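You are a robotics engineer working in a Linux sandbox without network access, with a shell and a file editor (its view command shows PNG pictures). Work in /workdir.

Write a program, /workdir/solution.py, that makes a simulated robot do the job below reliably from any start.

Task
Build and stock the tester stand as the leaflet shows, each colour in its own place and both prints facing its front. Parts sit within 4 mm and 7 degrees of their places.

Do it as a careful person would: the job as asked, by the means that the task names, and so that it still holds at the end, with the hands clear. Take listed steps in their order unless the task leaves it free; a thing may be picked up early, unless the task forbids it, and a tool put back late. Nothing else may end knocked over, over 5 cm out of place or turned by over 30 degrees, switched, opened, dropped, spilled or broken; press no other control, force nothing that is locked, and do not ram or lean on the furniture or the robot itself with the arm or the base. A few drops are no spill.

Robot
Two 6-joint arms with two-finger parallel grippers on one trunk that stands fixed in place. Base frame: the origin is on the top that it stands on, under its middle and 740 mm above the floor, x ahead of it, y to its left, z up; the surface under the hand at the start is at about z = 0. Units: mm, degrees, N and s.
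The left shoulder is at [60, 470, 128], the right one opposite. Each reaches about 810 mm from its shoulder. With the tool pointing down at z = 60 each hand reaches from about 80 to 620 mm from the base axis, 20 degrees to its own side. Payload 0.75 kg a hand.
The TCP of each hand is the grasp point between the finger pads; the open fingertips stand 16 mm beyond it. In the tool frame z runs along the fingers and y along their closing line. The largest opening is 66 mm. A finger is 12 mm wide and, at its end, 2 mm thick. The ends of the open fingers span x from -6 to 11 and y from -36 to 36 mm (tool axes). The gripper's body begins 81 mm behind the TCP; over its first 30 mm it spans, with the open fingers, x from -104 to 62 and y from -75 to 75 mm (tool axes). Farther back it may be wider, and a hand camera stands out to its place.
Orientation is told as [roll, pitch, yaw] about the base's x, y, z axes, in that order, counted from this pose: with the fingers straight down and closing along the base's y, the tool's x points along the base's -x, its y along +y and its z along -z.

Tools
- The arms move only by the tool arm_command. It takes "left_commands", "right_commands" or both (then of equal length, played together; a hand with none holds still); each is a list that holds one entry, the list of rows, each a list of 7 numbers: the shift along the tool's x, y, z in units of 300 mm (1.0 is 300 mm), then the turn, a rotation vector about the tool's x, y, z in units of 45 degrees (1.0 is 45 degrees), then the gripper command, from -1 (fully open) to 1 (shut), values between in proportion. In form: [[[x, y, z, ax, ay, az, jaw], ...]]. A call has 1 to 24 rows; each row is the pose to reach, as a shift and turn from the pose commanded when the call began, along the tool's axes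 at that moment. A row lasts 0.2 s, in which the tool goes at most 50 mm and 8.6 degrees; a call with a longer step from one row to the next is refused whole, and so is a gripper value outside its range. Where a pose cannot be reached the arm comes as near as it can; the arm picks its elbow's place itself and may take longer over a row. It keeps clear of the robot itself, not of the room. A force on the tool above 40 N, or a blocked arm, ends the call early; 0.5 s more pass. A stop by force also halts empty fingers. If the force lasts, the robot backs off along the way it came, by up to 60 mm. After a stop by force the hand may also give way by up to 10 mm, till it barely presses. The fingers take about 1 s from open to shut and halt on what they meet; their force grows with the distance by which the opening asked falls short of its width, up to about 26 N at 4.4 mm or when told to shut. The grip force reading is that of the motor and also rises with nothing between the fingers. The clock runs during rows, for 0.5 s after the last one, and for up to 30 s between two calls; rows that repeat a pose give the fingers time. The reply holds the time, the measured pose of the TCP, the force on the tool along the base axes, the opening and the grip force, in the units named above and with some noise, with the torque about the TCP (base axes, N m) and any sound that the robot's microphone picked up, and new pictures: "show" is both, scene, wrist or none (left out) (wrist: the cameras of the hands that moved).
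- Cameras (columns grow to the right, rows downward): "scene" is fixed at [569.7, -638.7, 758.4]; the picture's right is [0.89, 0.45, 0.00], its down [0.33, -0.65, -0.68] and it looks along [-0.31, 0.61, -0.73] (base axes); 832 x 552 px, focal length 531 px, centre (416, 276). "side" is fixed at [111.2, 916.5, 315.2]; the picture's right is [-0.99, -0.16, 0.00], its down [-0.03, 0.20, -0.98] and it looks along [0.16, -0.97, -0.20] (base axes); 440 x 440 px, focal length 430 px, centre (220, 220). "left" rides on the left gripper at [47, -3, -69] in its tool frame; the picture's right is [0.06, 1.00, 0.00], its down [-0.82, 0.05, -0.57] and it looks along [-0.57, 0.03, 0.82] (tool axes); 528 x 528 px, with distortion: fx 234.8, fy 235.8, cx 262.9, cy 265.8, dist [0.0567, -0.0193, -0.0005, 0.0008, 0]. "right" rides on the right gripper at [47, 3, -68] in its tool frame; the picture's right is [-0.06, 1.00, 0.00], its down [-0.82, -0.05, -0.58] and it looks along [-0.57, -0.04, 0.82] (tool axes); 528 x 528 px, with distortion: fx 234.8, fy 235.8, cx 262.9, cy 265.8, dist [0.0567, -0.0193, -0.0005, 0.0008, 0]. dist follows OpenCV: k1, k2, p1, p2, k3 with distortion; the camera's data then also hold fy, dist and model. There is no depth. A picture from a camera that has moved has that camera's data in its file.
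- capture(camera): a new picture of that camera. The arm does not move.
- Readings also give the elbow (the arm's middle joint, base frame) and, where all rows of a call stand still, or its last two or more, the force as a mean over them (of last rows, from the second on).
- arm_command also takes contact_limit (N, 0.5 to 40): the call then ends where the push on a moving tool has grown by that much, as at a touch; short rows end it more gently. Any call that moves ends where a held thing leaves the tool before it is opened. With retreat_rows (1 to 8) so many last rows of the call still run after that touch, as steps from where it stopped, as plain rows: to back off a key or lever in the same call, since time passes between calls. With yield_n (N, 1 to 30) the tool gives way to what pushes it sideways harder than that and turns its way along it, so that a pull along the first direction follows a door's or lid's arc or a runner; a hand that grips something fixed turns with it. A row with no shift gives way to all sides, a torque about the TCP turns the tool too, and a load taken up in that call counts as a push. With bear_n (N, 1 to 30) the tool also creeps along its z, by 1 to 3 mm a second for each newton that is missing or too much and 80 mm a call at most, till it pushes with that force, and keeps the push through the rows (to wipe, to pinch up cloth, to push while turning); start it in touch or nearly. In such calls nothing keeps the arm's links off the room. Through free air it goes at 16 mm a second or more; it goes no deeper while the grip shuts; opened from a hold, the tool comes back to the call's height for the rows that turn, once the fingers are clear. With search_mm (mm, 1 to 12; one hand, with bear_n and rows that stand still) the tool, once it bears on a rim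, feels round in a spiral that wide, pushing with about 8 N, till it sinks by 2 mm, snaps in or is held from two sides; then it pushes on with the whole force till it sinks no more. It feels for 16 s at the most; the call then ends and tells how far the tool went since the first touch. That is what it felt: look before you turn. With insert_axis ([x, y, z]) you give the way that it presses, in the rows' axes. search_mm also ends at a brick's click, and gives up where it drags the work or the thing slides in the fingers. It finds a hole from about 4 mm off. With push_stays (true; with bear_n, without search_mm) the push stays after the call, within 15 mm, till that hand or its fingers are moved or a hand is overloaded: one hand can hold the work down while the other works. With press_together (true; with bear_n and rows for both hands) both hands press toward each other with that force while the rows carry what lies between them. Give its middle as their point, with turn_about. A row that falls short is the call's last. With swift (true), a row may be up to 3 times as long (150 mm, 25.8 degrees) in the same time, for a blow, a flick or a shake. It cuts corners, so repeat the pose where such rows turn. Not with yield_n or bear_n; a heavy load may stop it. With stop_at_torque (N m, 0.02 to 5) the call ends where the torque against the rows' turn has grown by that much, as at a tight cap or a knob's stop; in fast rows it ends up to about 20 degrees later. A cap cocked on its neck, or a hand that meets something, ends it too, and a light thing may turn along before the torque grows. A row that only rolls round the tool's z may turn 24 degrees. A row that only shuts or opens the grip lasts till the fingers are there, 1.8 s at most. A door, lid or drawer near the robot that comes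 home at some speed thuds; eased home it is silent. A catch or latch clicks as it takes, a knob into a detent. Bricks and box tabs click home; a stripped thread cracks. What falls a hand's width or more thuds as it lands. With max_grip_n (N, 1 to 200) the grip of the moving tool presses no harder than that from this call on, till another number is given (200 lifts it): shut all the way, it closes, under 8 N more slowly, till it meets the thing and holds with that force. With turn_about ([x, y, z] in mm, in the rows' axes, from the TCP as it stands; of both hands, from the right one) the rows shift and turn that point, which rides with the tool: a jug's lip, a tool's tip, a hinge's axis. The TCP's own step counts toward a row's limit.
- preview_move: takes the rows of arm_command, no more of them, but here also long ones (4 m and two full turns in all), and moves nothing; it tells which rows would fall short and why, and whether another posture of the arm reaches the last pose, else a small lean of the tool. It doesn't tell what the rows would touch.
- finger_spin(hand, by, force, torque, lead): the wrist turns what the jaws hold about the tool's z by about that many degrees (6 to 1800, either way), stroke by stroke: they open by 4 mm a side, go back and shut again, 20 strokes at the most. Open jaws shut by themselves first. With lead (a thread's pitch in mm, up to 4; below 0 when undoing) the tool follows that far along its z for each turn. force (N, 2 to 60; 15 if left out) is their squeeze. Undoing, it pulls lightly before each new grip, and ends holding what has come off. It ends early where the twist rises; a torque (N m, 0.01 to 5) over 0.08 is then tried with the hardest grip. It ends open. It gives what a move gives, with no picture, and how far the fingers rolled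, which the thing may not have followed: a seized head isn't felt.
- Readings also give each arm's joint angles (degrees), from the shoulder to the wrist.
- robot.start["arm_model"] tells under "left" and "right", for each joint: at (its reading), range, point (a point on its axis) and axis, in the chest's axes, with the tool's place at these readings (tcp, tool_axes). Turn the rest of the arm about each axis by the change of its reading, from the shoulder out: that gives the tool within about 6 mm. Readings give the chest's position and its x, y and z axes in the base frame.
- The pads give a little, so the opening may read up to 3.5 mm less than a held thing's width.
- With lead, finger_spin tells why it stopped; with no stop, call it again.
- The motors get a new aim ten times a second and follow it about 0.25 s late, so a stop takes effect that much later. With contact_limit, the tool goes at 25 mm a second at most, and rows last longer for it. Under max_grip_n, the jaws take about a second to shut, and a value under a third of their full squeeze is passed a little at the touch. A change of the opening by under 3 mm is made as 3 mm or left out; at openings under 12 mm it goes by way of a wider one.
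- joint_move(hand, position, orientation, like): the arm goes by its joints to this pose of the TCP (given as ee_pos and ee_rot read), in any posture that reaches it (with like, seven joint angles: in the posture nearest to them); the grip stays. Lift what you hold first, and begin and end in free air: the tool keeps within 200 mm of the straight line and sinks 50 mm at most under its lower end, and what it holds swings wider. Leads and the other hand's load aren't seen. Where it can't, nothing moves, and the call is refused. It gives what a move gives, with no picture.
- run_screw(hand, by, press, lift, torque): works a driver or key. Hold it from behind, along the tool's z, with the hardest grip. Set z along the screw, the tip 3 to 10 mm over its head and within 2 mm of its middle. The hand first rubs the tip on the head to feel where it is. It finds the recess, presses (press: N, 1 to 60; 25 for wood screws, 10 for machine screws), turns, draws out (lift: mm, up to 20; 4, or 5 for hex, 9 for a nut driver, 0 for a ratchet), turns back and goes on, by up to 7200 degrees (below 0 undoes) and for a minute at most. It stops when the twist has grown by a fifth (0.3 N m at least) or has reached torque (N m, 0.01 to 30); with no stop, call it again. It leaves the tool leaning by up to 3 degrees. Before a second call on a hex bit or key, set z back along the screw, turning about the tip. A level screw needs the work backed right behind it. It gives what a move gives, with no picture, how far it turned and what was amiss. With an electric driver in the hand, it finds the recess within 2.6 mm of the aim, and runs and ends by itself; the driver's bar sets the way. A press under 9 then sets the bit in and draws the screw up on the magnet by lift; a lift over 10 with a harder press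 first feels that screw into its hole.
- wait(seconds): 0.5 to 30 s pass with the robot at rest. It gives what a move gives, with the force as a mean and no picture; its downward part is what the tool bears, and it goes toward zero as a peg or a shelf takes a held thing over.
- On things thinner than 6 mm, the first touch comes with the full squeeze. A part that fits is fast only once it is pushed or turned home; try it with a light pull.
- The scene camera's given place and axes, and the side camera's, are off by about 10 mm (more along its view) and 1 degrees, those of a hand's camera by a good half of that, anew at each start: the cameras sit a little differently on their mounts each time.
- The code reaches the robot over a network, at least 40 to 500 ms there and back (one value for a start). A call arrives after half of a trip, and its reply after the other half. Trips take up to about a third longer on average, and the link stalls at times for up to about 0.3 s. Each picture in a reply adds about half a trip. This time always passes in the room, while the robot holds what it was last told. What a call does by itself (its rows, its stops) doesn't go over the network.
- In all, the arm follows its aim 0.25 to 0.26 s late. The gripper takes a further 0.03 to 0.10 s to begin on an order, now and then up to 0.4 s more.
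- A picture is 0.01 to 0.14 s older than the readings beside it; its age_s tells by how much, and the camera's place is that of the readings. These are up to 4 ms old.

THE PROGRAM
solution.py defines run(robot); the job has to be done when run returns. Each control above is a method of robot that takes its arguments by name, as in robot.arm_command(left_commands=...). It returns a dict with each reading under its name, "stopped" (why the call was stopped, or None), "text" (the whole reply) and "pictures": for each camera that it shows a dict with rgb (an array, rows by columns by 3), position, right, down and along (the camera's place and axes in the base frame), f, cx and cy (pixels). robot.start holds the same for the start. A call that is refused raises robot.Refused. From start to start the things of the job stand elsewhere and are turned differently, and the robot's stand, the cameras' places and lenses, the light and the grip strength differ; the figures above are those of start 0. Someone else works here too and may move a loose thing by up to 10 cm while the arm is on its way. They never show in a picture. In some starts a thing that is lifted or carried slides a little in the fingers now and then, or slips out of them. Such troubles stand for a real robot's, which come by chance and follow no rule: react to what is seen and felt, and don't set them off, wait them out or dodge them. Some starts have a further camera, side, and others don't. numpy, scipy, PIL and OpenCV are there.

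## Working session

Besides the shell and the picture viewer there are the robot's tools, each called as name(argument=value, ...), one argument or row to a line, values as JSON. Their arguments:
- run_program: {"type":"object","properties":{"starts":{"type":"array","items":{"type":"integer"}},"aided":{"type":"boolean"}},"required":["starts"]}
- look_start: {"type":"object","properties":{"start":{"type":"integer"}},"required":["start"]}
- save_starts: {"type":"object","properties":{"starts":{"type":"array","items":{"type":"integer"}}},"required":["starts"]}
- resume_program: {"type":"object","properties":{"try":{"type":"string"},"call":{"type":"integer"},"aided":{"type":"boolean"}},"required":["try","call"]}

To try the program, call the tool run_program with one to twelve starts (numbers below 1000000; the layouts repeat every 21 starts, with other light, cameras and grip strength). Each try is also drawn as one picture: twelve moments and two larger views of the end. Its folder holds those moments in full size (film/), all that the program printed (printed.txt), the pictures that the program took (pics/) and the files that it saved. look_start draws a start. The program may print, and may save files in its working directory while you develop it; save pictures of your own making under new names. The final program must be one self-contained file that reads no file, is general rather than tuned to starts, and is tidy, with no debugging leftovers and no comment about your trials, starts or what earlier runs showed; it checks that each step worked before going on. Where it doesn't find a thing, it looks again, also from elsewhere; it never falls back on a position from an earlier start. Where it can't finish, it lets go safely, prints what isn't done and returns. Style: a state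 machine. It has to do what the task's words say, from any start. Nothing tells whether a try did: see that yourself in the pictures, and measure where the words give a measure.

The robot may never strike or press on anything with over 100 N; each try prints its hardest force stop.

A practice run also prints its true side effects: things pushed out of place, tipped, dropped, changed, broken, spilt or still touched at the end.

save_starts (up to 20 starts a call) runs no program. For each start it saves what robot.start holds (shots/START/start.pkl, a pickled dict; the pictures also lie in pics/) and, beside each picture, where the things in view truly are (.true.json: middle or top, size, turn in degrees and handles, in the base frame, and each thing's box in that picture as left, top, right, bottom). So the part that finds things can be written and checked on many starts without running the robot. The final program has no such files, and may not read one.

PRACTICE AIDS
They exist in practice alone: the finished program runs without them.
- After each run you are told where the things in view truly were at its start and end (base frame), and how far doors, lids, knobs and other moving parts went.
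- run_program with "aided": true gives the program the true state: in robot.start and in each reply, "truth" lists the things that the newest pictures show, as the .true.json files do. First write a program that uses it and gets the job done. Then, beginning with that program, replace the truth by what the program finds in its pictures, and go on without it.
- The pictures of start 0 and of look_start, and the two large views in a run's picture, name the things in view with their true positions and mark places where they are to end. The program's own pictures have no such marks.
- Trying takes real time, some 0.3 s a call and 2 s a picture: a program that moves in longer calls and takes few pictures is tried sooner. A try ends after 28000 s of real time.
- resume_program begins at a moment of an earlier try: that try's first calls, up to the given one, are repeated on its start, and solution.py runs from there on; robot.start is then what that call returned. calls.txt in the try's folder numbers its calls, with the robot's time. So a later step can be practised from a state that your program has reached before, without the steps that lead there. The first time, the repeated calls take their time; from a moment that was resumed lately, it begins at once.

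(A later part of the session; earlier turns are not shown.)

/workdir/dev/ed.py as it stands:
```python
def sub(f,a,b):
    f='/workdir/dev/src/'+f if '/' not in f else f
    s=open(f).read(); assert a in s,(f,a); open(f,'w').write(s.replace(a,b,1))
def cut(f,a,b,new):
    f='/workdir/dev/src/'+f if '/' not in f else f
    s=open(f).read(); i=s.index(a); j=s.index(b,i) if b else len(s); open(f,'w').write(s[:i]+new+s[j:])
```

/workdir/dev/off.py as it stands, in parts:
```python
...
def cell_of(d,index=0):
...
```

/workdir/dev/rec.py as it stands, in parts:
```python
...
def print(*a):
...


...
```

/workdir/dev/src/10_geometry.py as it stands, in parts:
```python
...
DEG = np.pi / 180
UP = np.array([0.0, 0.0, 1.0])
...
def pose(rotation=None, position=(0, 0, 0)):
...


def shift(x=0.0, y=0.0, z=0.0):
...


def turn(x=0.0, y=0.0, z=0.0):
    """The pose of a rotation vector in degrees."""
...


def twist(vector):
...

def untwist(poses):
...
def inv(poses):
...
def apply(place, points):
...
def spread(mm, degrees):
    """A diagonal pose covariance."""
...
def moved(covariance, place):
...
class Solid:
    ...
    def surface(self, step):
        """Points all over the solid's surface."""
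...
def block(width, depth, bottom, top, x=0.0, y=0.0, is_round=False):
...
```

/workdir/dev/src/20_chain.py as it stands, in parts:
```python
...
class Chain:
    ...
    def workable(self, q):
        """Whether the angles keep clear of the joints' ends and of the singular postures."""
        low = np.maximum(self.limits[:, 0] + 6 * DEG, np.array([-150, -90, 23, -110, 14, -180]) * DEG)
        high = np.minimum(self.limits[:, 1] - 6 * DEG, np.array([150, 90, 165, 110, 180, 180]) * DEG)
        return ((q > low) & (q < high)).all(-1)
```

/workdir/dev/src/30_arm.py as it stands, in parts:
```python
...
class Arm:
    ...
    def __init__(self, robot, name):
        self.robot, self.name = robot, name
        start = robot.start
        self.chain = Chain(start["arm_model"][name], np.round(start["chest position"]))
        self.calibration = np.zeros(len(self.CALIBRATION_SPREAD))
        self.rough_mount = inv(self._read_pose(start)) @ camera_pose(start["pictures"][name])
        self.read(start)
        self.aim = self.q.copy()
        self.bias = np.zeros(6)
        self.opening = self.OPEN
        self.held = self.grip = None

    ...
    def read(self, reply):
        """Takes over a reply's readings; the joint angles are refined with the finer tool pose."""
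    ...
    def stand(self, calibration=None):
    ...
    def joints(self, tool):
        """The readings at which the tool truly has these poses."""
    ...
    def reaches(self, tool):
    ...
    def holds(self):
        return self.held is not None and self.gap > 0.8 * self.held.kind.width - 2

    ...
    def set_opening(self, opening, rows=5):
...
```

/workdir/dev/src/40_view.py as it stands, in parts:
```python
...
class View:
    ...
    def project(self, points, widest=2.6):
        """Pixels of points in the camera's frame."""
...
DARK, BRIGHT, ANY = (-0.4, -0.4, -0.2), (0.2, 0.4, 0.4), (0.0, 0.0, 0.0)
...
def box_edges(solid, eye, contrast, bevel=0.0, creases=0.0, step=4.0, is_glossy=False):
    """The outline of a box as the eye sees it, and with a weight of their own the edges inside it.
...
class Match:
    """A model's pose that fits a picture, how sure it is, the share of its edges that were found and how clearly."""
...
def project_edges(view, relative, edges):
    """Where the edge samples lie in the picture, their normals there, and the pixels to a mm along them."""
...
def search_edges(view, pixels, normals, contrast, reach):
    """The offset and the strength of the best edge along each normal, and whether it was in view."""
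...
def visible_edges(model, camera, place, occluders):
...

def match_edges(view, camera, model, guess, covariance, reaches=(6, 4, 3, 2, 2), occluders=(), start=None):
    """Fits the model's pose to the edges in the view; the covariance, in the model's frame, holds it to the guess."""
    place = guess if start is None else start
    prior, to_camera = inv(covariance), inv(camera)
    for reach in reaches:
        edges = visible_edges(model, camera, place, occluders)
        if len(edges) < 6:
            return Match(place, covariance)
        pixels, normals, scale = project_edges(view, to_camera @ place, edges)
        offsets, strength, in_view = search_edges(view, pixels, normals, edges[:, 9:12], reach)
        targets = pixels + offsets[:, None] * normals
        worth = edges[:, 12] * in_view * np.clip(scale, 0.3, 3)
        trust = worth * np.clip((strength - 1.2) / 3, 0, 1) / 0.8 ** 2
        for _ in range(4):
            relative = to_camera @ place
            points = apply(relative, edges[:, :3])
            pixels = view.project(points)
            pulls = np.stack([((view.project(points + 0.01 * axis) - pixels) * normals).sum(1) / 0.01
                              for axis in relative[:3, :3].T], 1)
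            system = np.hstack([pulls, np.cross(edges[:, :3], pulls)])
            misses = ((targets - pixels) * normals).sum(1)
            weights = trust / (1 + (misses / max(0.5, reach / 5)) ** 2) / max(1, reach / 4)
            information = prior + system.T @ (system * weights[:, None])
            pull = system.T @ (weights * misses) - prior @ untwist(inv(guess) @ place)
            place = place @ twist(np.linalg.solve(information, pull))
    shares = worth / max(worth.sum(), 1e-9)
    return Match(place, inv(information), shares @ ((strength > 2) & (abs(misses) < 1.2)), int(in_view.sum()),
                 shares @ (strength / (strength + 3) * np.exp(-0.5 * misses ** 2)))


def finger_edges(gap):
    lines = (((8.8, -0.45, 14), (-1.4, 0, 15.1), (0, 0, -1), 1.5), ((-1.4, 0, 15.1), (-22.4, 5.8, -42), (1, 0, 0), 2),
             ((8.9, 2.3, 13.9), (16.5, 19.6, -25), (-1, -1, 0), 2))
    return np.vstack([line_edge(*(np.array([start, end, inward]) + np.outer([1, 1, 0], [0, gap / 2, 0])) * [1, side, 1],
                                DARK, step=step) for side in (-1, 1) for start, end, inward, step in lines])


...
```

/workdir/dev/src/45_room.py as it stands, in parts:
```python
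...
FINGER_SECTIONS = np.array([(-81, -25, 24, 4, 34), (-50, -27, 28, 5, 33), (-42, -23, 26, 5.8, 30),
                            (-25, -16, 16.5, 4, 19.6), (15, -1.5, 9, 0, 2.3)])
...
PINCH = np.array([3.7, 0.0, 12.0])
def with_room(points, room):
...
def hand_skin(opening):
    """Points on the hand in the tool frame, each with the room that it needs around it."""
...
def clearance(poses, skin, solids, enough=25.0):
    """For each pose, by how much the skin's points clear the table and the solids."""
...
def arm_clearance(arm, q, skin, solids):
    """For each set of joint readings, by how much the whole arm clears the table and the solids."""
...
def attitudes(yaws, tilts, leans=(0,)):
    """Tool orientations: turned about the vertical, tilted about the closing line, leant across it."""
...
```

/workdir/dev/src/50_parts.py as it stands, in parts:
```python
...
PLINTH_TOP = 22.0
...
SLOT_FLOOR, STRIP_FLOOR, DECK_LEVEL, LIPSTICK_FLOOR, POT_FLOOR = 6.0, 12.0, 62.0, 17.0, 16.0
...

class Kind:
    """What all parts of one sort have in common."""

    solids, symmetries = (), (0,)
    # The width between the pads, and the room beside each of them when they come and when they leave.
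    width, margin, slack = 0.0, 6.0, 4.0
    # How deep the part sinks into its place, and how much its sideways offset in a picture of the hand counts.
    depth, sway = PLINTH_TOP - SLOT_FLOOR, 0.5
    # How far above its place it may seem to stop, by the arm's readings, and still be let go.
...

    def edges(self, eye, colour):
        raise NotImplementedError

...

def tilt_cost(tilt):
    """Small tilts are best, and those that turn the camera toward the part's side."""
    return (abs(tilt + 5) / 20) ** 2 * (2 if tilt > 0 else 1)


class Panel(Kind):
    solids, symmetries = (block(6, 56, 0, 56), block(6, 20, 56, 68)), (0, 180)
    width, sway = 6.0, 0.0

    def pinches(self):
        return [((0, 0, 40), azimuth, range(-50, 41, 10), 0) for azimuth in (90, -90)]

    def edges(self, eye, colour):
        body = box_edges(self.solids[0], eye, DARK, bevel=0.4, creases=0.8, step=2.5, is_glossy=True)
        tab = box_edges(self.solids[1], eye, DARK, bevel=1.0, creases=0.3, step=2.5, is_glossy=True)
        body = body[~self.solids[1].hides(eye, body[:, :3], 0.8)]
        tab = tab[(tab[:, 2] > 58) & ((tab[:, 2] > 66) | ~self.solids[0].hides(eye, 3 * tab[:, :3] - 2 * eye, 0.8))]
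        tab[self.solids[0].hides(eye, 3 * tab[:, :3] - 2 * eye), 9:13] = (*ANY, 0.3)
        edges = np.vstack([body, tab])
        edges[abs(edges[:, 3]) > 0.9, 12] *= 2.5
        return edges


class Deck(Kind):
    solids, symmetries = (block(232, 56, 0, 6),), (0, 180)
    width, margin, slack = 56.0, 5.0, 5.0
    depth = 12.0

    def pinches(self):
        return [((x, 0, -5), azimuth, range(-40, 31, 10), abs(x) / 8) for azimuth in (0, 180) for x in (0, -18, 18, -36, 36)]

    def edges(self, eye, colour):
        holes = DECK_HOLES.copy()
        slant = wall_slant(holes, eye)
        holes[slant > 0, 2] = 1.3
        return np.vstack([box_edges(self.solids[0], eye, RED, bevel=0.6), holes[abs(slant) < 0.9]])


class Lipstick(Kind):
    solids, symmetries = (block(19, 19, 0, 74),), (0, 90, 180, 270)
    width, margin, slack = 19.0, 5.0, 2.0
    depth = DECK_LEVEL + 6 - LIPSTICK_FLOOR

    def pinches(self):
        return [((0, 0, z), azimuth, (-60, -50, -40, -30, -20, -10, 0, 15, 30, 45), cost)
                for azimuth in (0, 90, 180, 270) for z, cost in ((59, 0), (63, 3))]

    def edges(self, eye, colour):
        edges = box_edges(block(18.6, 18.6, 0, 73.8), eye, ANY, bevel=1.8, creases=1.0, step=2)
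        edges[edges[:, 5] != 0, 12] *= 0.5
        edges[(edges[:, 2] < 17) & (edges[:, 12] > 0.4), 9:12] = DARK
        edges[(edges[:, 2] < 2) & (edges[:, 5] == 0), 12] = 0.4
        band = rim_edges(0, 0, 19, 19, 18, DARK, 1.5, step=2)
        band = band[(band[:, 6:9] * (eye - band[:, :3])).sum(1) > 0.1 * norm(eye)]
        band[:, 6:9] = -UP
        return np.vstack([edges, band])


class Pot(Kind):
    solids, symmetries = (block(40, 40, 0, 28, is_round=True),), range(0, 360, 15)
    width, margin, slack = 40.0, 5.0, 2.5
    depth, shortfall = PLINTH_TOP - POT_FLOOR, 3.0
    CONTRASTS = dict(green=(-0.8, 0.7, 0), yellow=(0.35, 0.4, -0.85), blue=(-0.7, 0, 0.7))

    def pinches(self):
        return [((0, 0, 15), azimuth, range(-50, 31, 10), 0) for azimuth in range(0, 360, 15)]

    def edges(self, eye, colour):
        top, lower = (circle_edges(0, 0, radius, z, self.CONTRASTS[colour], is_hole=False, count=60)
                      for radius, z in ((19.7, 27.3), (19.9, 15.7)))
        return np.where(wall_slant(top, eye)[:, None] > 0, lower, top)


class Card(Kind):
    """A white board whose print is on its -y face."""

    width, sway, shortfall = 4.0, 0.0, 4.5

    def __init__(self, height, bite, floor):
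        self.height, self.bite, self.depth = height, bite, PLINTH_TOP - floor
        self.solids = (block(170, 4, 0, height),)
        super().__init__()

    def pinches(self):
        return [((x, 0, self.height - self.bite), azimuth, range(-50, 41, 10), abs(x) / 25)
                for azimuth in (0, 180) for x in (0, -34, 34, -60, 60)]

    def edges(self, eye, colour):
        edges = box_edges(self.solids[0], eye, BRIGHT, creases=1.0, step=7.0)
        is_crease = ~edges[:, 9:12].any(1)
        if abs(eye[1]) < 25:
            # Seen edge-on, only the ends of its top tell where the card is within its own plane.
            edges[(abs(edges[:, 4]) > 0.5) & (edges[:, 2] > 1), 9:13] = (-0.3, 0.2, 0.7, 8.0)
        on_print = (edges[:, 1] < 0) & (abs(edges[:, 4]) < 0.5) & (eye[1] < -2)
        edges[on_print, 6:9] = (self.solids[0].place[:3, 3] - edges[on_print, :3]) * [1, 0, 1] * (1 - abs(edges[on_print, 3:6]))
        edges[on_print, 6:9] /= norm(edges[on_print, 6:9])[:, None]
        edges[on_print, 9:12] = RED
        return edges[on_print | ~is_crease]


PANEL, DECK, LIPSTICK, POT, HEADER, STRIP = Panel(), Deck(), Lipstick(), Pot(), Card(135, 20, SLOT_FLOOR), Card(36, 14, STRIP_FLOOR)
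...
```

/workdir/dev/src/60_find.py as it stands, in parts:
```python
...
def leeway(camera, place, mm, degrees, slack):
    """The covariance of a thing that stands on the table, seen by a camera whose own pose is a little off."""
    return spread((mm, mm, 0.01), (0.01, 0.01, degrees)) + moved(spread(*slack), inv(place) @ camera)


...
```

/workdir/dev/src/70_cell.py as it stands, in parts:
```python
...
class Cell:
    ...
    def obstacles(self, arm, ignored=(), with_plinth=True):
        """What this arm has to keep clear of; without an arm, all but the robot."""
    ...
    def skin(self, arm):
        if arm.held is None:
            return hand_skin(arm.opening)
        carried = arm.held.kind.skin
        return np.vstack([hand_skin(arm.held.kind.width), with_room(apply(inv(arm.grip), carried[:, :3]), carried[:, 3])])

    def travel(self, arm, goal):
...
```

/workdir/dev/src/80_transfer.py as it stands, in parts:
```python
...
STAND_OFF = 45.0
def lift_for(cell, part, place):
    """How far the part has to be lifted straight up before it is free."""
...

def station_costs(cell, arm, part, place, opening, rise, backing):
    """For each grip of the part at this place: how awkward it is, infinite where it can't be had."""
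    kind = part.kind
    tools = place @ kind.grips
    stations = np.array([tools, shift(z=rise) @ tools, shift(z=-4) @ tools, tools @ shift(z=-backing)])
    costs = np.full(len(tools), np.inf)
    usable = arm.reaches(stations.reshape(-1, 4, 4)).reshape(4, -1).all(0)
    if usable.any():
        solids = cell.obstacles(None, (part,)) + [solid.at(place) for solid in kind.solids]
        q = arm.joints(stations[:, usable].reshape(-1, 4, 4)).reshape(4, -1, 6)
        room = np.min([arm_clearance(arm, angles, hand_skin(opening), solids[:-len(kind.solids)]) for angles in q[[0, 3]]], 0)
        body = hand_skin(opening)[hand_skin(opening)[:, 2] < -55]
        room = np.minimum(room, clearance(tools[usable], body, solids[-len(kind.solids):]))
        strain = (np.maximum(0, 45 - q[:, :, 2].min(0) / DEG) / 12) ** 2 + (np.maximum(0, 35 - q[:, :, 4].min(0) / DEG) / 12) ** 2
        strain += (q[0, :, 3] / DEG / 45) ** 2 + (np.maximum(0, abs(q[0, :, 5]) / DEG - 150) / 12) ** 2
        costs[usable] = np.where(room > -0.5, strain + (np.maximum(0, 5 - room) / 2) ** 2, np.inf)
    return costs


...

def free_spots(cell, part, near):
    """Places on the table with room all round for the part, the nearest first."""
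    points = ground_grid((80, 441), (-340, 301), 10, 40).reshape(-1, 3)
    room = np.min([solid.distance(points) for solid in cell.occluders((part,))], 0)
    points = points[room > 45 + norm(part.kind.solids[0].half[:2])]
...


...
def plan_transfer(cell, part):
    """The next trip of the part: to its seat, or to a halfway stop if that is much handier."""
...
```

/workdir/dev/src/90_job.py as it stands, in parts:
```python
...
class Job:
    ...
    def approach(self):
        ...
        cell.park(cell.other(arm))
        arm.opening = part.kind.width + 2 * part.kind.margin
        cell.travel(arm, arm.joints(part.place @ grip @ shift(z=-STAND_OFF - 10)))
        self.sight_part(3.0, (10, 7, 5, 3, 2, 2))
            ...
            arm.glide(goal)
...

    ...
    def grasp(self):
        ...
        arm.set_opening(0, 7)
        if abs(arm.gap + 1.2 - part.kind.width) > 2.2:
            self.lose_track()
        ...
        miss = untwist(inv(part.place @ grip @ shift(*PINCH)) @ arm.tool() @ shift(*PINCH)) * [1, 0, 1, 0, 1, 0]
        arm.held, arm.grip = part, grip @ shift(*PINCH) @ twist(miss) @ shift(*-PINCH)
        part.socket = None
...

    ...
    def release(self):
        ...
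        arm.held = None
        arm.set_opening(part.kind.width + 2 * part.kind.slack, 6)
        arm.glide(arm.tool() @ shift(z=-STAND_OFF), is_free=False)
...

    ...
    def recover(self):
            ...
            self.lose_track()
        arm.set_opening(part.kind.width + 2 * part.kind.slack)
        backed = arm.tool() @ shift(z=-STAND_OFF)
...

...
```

```bash
cd /workdir && cp -r dev/src dev/src_020 && cat > /tmp/e.py <<'E'
exec(open('dev/ed.py').read())
# ---- reach
sub('20_chain.py','''        low = np.maximum(self.limits[:, 0] + 6 * DEG, np.array([-150, -90, 23, -110, 14, -180]) * DEG)
        high = np.minimum(self.limits[:, 1] - 6 * DEG, np.array([150, 90, 165, 110, 180, 180]) * DEG)
''','''        margin = np.array([6, 2.5, 6, 6, 6, 6]) * DEG
        low = np.maximum(self.limits[:, 0] + margin, np.array([-150, -90, 23, -110, 14, -180]) * DEG)
        high = np.minimum(self.limits[:, 1] - margin, np.array([150, 90, 165, 110, 180, 180]) * DEG)
''')
# ---- several views at once
cut('40_view.py','def match_edges(','def finger_edges','''class EdgeFinds:
    """The edges that one view shows near where a model's edges are expected."""

    def __init__(self, view, camera, edges, place, reach):
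        self.view, self.to_camera, self.points = view, inv(camera), edges[:, :3]
        pixels, self.normals, scale = project_edges(view, self.to_camera @ place, edges)
        offsets, self.strength, self.in_view = search_edges(view, pixels, self.normals, edges[:, 9:12], reach)
        self.targets = pixels + offsets[:, None] * self.normals
        self.worth = edges[:, 12] * self.in_view * np.clip(scale, 0.3, 3)

    def system(self, place):
        """How the model's edges move along their normals with its pose and, last, by how much they miss the finds."""
        relative = self.to_camera @ place
        points = apply(relative, self.points)
        pixels = self.view.project(points)
        pulls = np.stack([((self.view.project(points + 0.01 * axis) - pixels) * self.normals).sum(1) / 0.01
                          for axis in relative[:3, :3].T], 1)
        return np.column_stack([pulls, np.cross(self.points, pulls), ((self.targets - pixels) * self.normals).sum(1)])


def match_in_views(sights, model, guess, covariance, reaches, occluders=(), start=None):
    """Fits the model's pose to the edges in the views, each given with its camera's pose.

    The covariance, in the model's frame, holds the pose to the guess.
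    """
    place, prior = guess if start is None else start, inv(covariance)
    for reach in reaches:
        visible = [(view, camera, visible_edges(model, camera, place, occluders)) for view, camera in sights]
        finds = [EdgeFinds(*sight, place, reach) for sight in visible if len(sight[2]) >= 6]
        if not finds:
            return Match(place, covariance)
        worth, strength = np.concatenate([(found.worth, found.strength) for found in finds], 1)
        trust = worth * np.clip((strength - 1.2) / 3, 0, 1) / 0.8 ** 2
        for _ in range(4):
            rows = np.vstack([found.system(place) for found in finds])
            system, misses = rows[:, :6], rows[:, 6]
            weights = trust / (1 + (misses / max(0.5, reach / 5)) ** 2) / max(1, reach / 4)
            information = prior + system.T @ (system * weights[:, None])
            pull = system.T @ (weights * misses) - prior @ untwist(inv(guess) @ place)
            place = place @ twist(np.linalg.solve(information, pull))
    shares = worth / max(worth.sum(), 1e-9)
    return Match(place, inv(information), shares @ ((strength > 2) & (abs(misses) < 1.2)),
                 sum(found.in_view.sum() for found in finds), shares @ (strength / (strength + 3) * np.exp(-0.5 * misses ** 2)))


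def match_edges(view, camera, model, guess, covariance, reaches, occluders=(), start=None):
    return match_in_views([(view, camera)], model, guess, covariance, reaches, occluders, start)


''')
# ---- holds
cut('50_parts.py','class Kind:','    def edges(self, eye, colour):\n        raise','''def pinch(point, azimuth, tilt):
    """The tool's pose on a part that it pinches at this point."""
    return shift(*point) @ attitudes([azimuth], [tilt])[0] @ shift(*-PINCH)


def skimming(grip, normal, level):
    """The grip, moved along the normal till the fingertips just clear the plane at this level."""
    tips = apply(grip, [(x, 0, FINGER_SECTIONS[-1, 0]) for x in FINGER_SECTIONS[-1, 1:3]])
    return shift(*(level + 0.5 - (tips @ normal).min()) * normal) @ grip


def tilt_cost(tilt):
    """Small tilts are best, and those that turn the camera toward the part's side."""
    return (abs(tilt + 5) / 20) ** 2 * (2 if tilt > 0 else 1)


class Hold:
    """One way to pinch a part: the tool's poses on it, each with a cost, and the width between the pads.

    The margin is the room beside each pad when the fingers come, the slack when they leave.
    A shallow hold takes a flat part from what it lies on, with the fingertips down on that.
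    """

    def __init__(self, width, margin, slack, choices, is_shallow=False):
        self.width, self.is_shallow = width, is_shallow
        self.taking, self.leaving = width + 2 * margin, width + 2 * slack
        self.grips, self.costs = (np.array(column) for column in zip(*choices))

    @functools.cache
    def turned(self, angle):
        """For each grip, the index of the grip that it becomes when the part is turned by this angle."""
        return abs((turn(z=angle) @ self.grips)[:, None] - self.grips).sum((2, 3)).argmin(1)


class Kind:
    """What all parts of one sort have in common."""

    solids, symmetries, holds = (), (0,), ()
    # How deep the part sinks into its place, and how much its sideways offset in a picture of the hand counts.
    depth, sway = PLINTH_TOP - SLOT_FLOOR, 0.5
    # How far above its place it may seem to stop, by the arm's readings, and still be let go.
    shortfall = 8.0

    @functools.cached_property
    def skin(self):
        return np.vstack([solid.surface(14) for solid in self.solids])

''')
cut('50_parts.py','def tilt_cost(tilt):\n    """Small tilts are best, and those that turn the camera toward the part\'s side."""\n    return (abs(tilt + 5) / 20) ** 2 * (2 if tilt > 0 else 1)\n\n\nclass Panel','    def edges(self, eye, colour):\n        body','''class Panel(Kind):
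    solids, symmetries, sway = (block(6, 56, 0, 56), block(6, 20, 56, 68)), (0, 180), 0.0
    holds = (Hold(6, 6, 4, [(pinch((0, 0, 40), azimuth, tilt), tilt_cost(tilt))
                            for azimuth in (90, -90) for tilt in range(-60, 41, 10)]),
             Hold(56, 5, 5, [(skimming(pinch((0, 0, 32), 90 + 90 * side, tilt), np.array([side, 0, 0]), -3), 30 + tilt / 10)
                             for side in (-1, 1) for tilt in (-65, -60, -55, -50)], is_shallow=True))

''')
cut('50_parts.py','    solids, symmetries = (block(232, 56, 0, 6),)','    def edges(self, eye, colour):\n        holes','''    solids, symmetries, depth = (block(232, 56, 0, 6),), (0, 180), 12.0
    holds = (Hold(56, 5, 5, [(pinch((x, 0, -5), azimuth, tilt), abs(x) / 8 + tilt_cost(tilt))
                             for azimuth in (0, 180) for x in (0, -18, 18, -36, 36) for tilt in range(-40, 31, 10)]),
             Hold(10.8, 4, 3, [(skimming(pinch((x, 0, 3), azimuth, tilt), UP, 0), 20 + abs(x) / 4 + abs(tilt) / 3)
                               for azimuth in (90, -90) for x in (0, -31, 31) for tilt in range(-30, 31, 10)], is_shallow=True))

''')
cut('50_parts.py','    width, margin, slack = 19.0','    def edges(self, eye, colour):\n        edges = box_edges(block(18.6','''    depth = DECK_LEVEL + 6 - LIPSTICK_FLOOR
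    holds = (Hold(19, 5, 2, [(pinch((0, 0, z), azimuth, tilt), cost + tilt_cost(tilt))
                             for azimuth in symmetries for z, cost in ((59, 0), (63, 3))
                             for tilt in (-70, -60, -50, -40, -30, -20, -10, 0, 15, 30, 45, 55)]),)

''')
cut('50_parts.py','    width, margin, slack = 40.0','    def edges(self, eye, colour):\n        top','''    depth, shortfall = PLINTH_TOP - POT_FLOOR, 3.0
    holds = (Hold(40, 5, 2.5, [(pinch((0, 0, 15), azimuth, tilt), tilt_cost(tilt))
                               for azimuth in symmetries for tilt in range(-50, 31, 10)]),)
    CONTRASTS = dict(green=(-0.8, 0.7, 0), yellow=(0.35, 0.4, -0.85), blue=(-0.7, 0, 0.7))

''')
cut('50_parts.py','    width, sway, shortfall = 4.0','    def edges(self, eye, colour):\n        edges = box_edges(self.solids[0], eye, BRIGHT','''    sway, shortfall = 0.0, 4.5

    def __init__(self, height, bite, floor):
        self.height, self.depth = height, PLINTH_TOP - floor
        self.solids = (block(170, 4, 0, height),)
        self.holds = (Hold(4, 6, 4, [(pinch((x, 0, height - bite), azimuth, tilt), abs(x) / 25 + tilt_cost(tilt))
                                     for azimuth in (0, 180) for x in (0, -34, 34, -60, 60) for tilt in range(-50, 41, 10)]),)

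''')
sub('30_arm.py','self.held = self.grip = None','self.held = self.grip = self.width = None')
sub('30_arm.py','0.8 * self.held.kind.width - 2','0.8 * self.width - 2')
sub('70_cell.py','''        carried = arm.held.kind.skin
        return np.vstack([hand_skin(arm.held.kind.width), with_room(apply(inv(arm.grip), carried[:, :3]), carried[:, 3])])
''','''        return np.vstack([hand_skin(arm.width), with_room(apply(inv(arm.grip), arm.held.kind.skin), 2.0)])
''')
cut('80_transfer.py','def station_costs','def free_spots','''def station_costs(cell, arm, part, place, grips, opening, rise, backing):
    """For each of these grips of the part at this place: how awkward it is, infinite where it can't be had."""
    tools, skin = place @ grips, hand_skin(opening)
    stations = np.array([tools, shift(z=rise) @ tools, shift(z=-4) @ tools, tools @ shift(z=-backing)])
    costs = np.full(len(tools), np.inf)
    usable = arm.reaches(stations.reshape(-1, 4, 4)).reshape(4, -1).all(0)
    if usable.any():
        q = arm.joints(stations[:, usable].reshape(-1, 4, 4)).reshape(4, -1, 6)
        room = np.min([arm_clearance(arm, angles, skin, cell.obstacles(None, (part,))) for angles in q[[0, 3]]]
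                      + [clearance(tools[usable], skin[skin[:, 2] < -55], part.solids(place))], 0)
        q = q / DEG
        excess = [45 - q[..., 2].min(0), 35 - q[..., 4].min(0), abs(q[0, :, 5]) - 150, 3 * (q[0, :, 1] - 61), 6 * (5 - room)]
        costs[usable] = np.where(room > -0.6, ((np.maximum(0, excess) / 12) ** 2).sum(0) + (q[0, :, 3] / 45) ** 2, np.inf)
    return costs


class Transfer:
    """One trip of a part: how awkward it is, the arm, its hold and grip, and the goal; its socket if that is in the stand."""

    def __init__(self, cost=np.inf, arm=None, hold=None, grip=None, goal=None, socket=None):
        self.cost, self.arm, self.hold, self.grip, self.goal, self.socket = cost, arm, hold, grip, goal, socket


def best_transfer(cell, part, start, goal, is_socket):
    """The least awkward way to take the part from the start to the goal."""
    kind, best = part.kind, Transfer()
    for hold, arm in itertools.product(kind.holds, cell.arms):
        if hold.costs.min() > best.cost:
            continue
        taking = station_costs(cell, arm, part, start, hold.grips, hold.taking, lift_for(cell, part, start), STAND_OFF)
        if np.isfinite(taking).any():
            leaving = station_costs(cell, arm, part, goal, hold.grips, hold.leaving, kind.depth + 12, 20)
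            costs = hold.costs + taking + leaving[[hold.turned(angle) for angle in kind.symmetries]]
            turning, grip = np.unravel_index(costs.argmin(), costs.shape)
            if costs.min() < best.cost:
                turned = goal @ turn(z=kind.symmetries[turning])
                best = Transfer(costs.min(), arm, hold, hold.grips[grip], turned, inv(cell.plinth) @ turned if is_socket else None)
    return best


''')
sub('80_transfer.py','''            leaving = station_costs(cell, arm, part, goal, hold.grips, hold.leaving, kind.depth + 12, 20)
            costs = hold.costs + taking + leaving[[hold.turned(angle) for angle in kind.symmetries]]''','''            leaving = station_costs(cell, arm, part, goal, hold.grips, hold.leaving, kind.depth + 12, 20)
            costs = hold.costs + taking + np.array([leaving[hold.turned(angle)] for angle in kind.symmetries])''')
sub('90_job.py','arm.opening = part.kind.width + 2 * part.kind.margin','arm.opening = self.transfer.hold.taking')
sub('90_job.py','abs(arm.gap + 1.2 - part.kind.width)','abs(arm.gap + 1.2 - self.transfer.hold.width)')
sub('90_job.py','''        arm.held, arm.grip = part, grip''','''        arm.held, arm.width = part, self.transfer.hold.width
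        arm.grip = grip''')
sub('90_job.py','arm.set_opening(part.kind.width + 2 * part.kind.slack, 6)','arm.set_opening(self.transfer.hold.leaving, 6)')
sub('90_job.py','arm.set_opening(part.kind.width + 2 * part.kind.slack)','arm.set_opening(self.transfer.hold.leaving)')
sub('60_find.py','''    return spread((mm, mm, 0.01), (0.01, 0.01, degrees)) + moved''','''    level = moved(spread((mm, mm, 0.01), (0.01, 0.01, degrees)), pose(place[:3, :3].T))
    return level + moved''')
E
python3 /tmp/e.py && cat > dev/t_x.py <<'E'
exec(open('/workdir/dev/off.py').read())
for g in PANEL.holds[1].grips[[0,3,4]]: print(apply(g,PINCH),g[:3,2],g[:3,0])
for d in ['runs/020_start41','runs/020_start26','runs/019_start7']:
  c,log,notes=cell_of(d)
  for p in c.parts[:3]:
    t0=time.time();t=plan_transfer(c,p);print(d,p.name,t.arm and t.arm.name,round(t.cost,1),t.hold and t.hold.width,t.arm and round(np.arctan2(-t.grip[2,0],-t.grip[2,2])/DEG),t.arm and t.socket[:3,3].round(),round(time.time()-t0,1))
E
python3 dev/t_x.py
```

```text
[-2.42  0.   32.  ] [ 0.91  0.   -0.42] [-0.42  0.   -0.91]
[-3.14  0.   32.  ] [ 0.77  0.   -0.64] [-0.64  0.   -0.77]
[ 2.42  0.   32.  ] [-0.91  0.   -0.42] [ 0.42 -0.   -0.91]
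runs/020_start41 first side panel left 1.6 6 20 [-104.   18.    6.] 0.1
runs/020_start41 second side panel left 1.5 6 20 [-104.   18.    6.] 0.2
runs/020_start41 lipstick deck right 0.2 56 10 [ 0. 18. 62.] 0.1
runs/020_start26 first side panel left 0.1 6 0 [-104.   18.    6.] 0.0
runs/020_start26 second side panel left 0.1 6 0 [-104.   18.    6.] 0.2
runs/020_start26 lipstick deck right 0.1 56 0 [ 0. 18. 62.] 0.1
runs/019_start7 first side panel left 1.5 6 10 [-104.   18.    6.] 0.0
runs/019_start7 second side panel left 0.1 6 0 [104.  18.   6.] 0.0
runs/019_start7 lipstick deck right 0.1 56 0 [ 0. 18. 62.] 0.1
```

```bash
cd /workdir && ls dev dev/src && wc -l dev/src/*
```

```text
dev:
build.sh
cal1.py
cal2.py
cal3.py
ed.py
ef.py
exp1.py
exp10.py
exp2.py
exp3.py
exp4.py
exp5.py
exp6.py
exp7.py
exp8.py
exp9.py
exp_head.py
keep_018.py
kin.py
ld.py
mont.py
off.py
plot.py
rec.py
spy.py
src
src_020
t_cal.py
t_cal2.py
t_cal3.py
t_cal4.py
t_det.py
t_fing.py
t_hand.py
t_miss.py
t_plan.py
t_res.py
t_slip.py
t_x.py
truthy.py

dev/src:
10_geometry.py
20_chain.py
30_arm.py
40_view.py
45_room.py
50_parts.py
60_find.py
65_survey.py
70_cell.py
80_transfer.py
90_job.py
   163 dev/src/10_geometry.py
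    78 dev/src/20_chain.py
   195 dev/src/30_arm.py
   265 dev/src/40_view.py
   122 dev/src/45_room.py
   254 dev/src/50_parts.py
   102 dev/src/60_find.py
   193 dev/src/65_survey.py
   176 dev/src/70_cell.py
   177 dev/src/80_transfer.py
   375 dev/src/90_job.py
  2100 total
```

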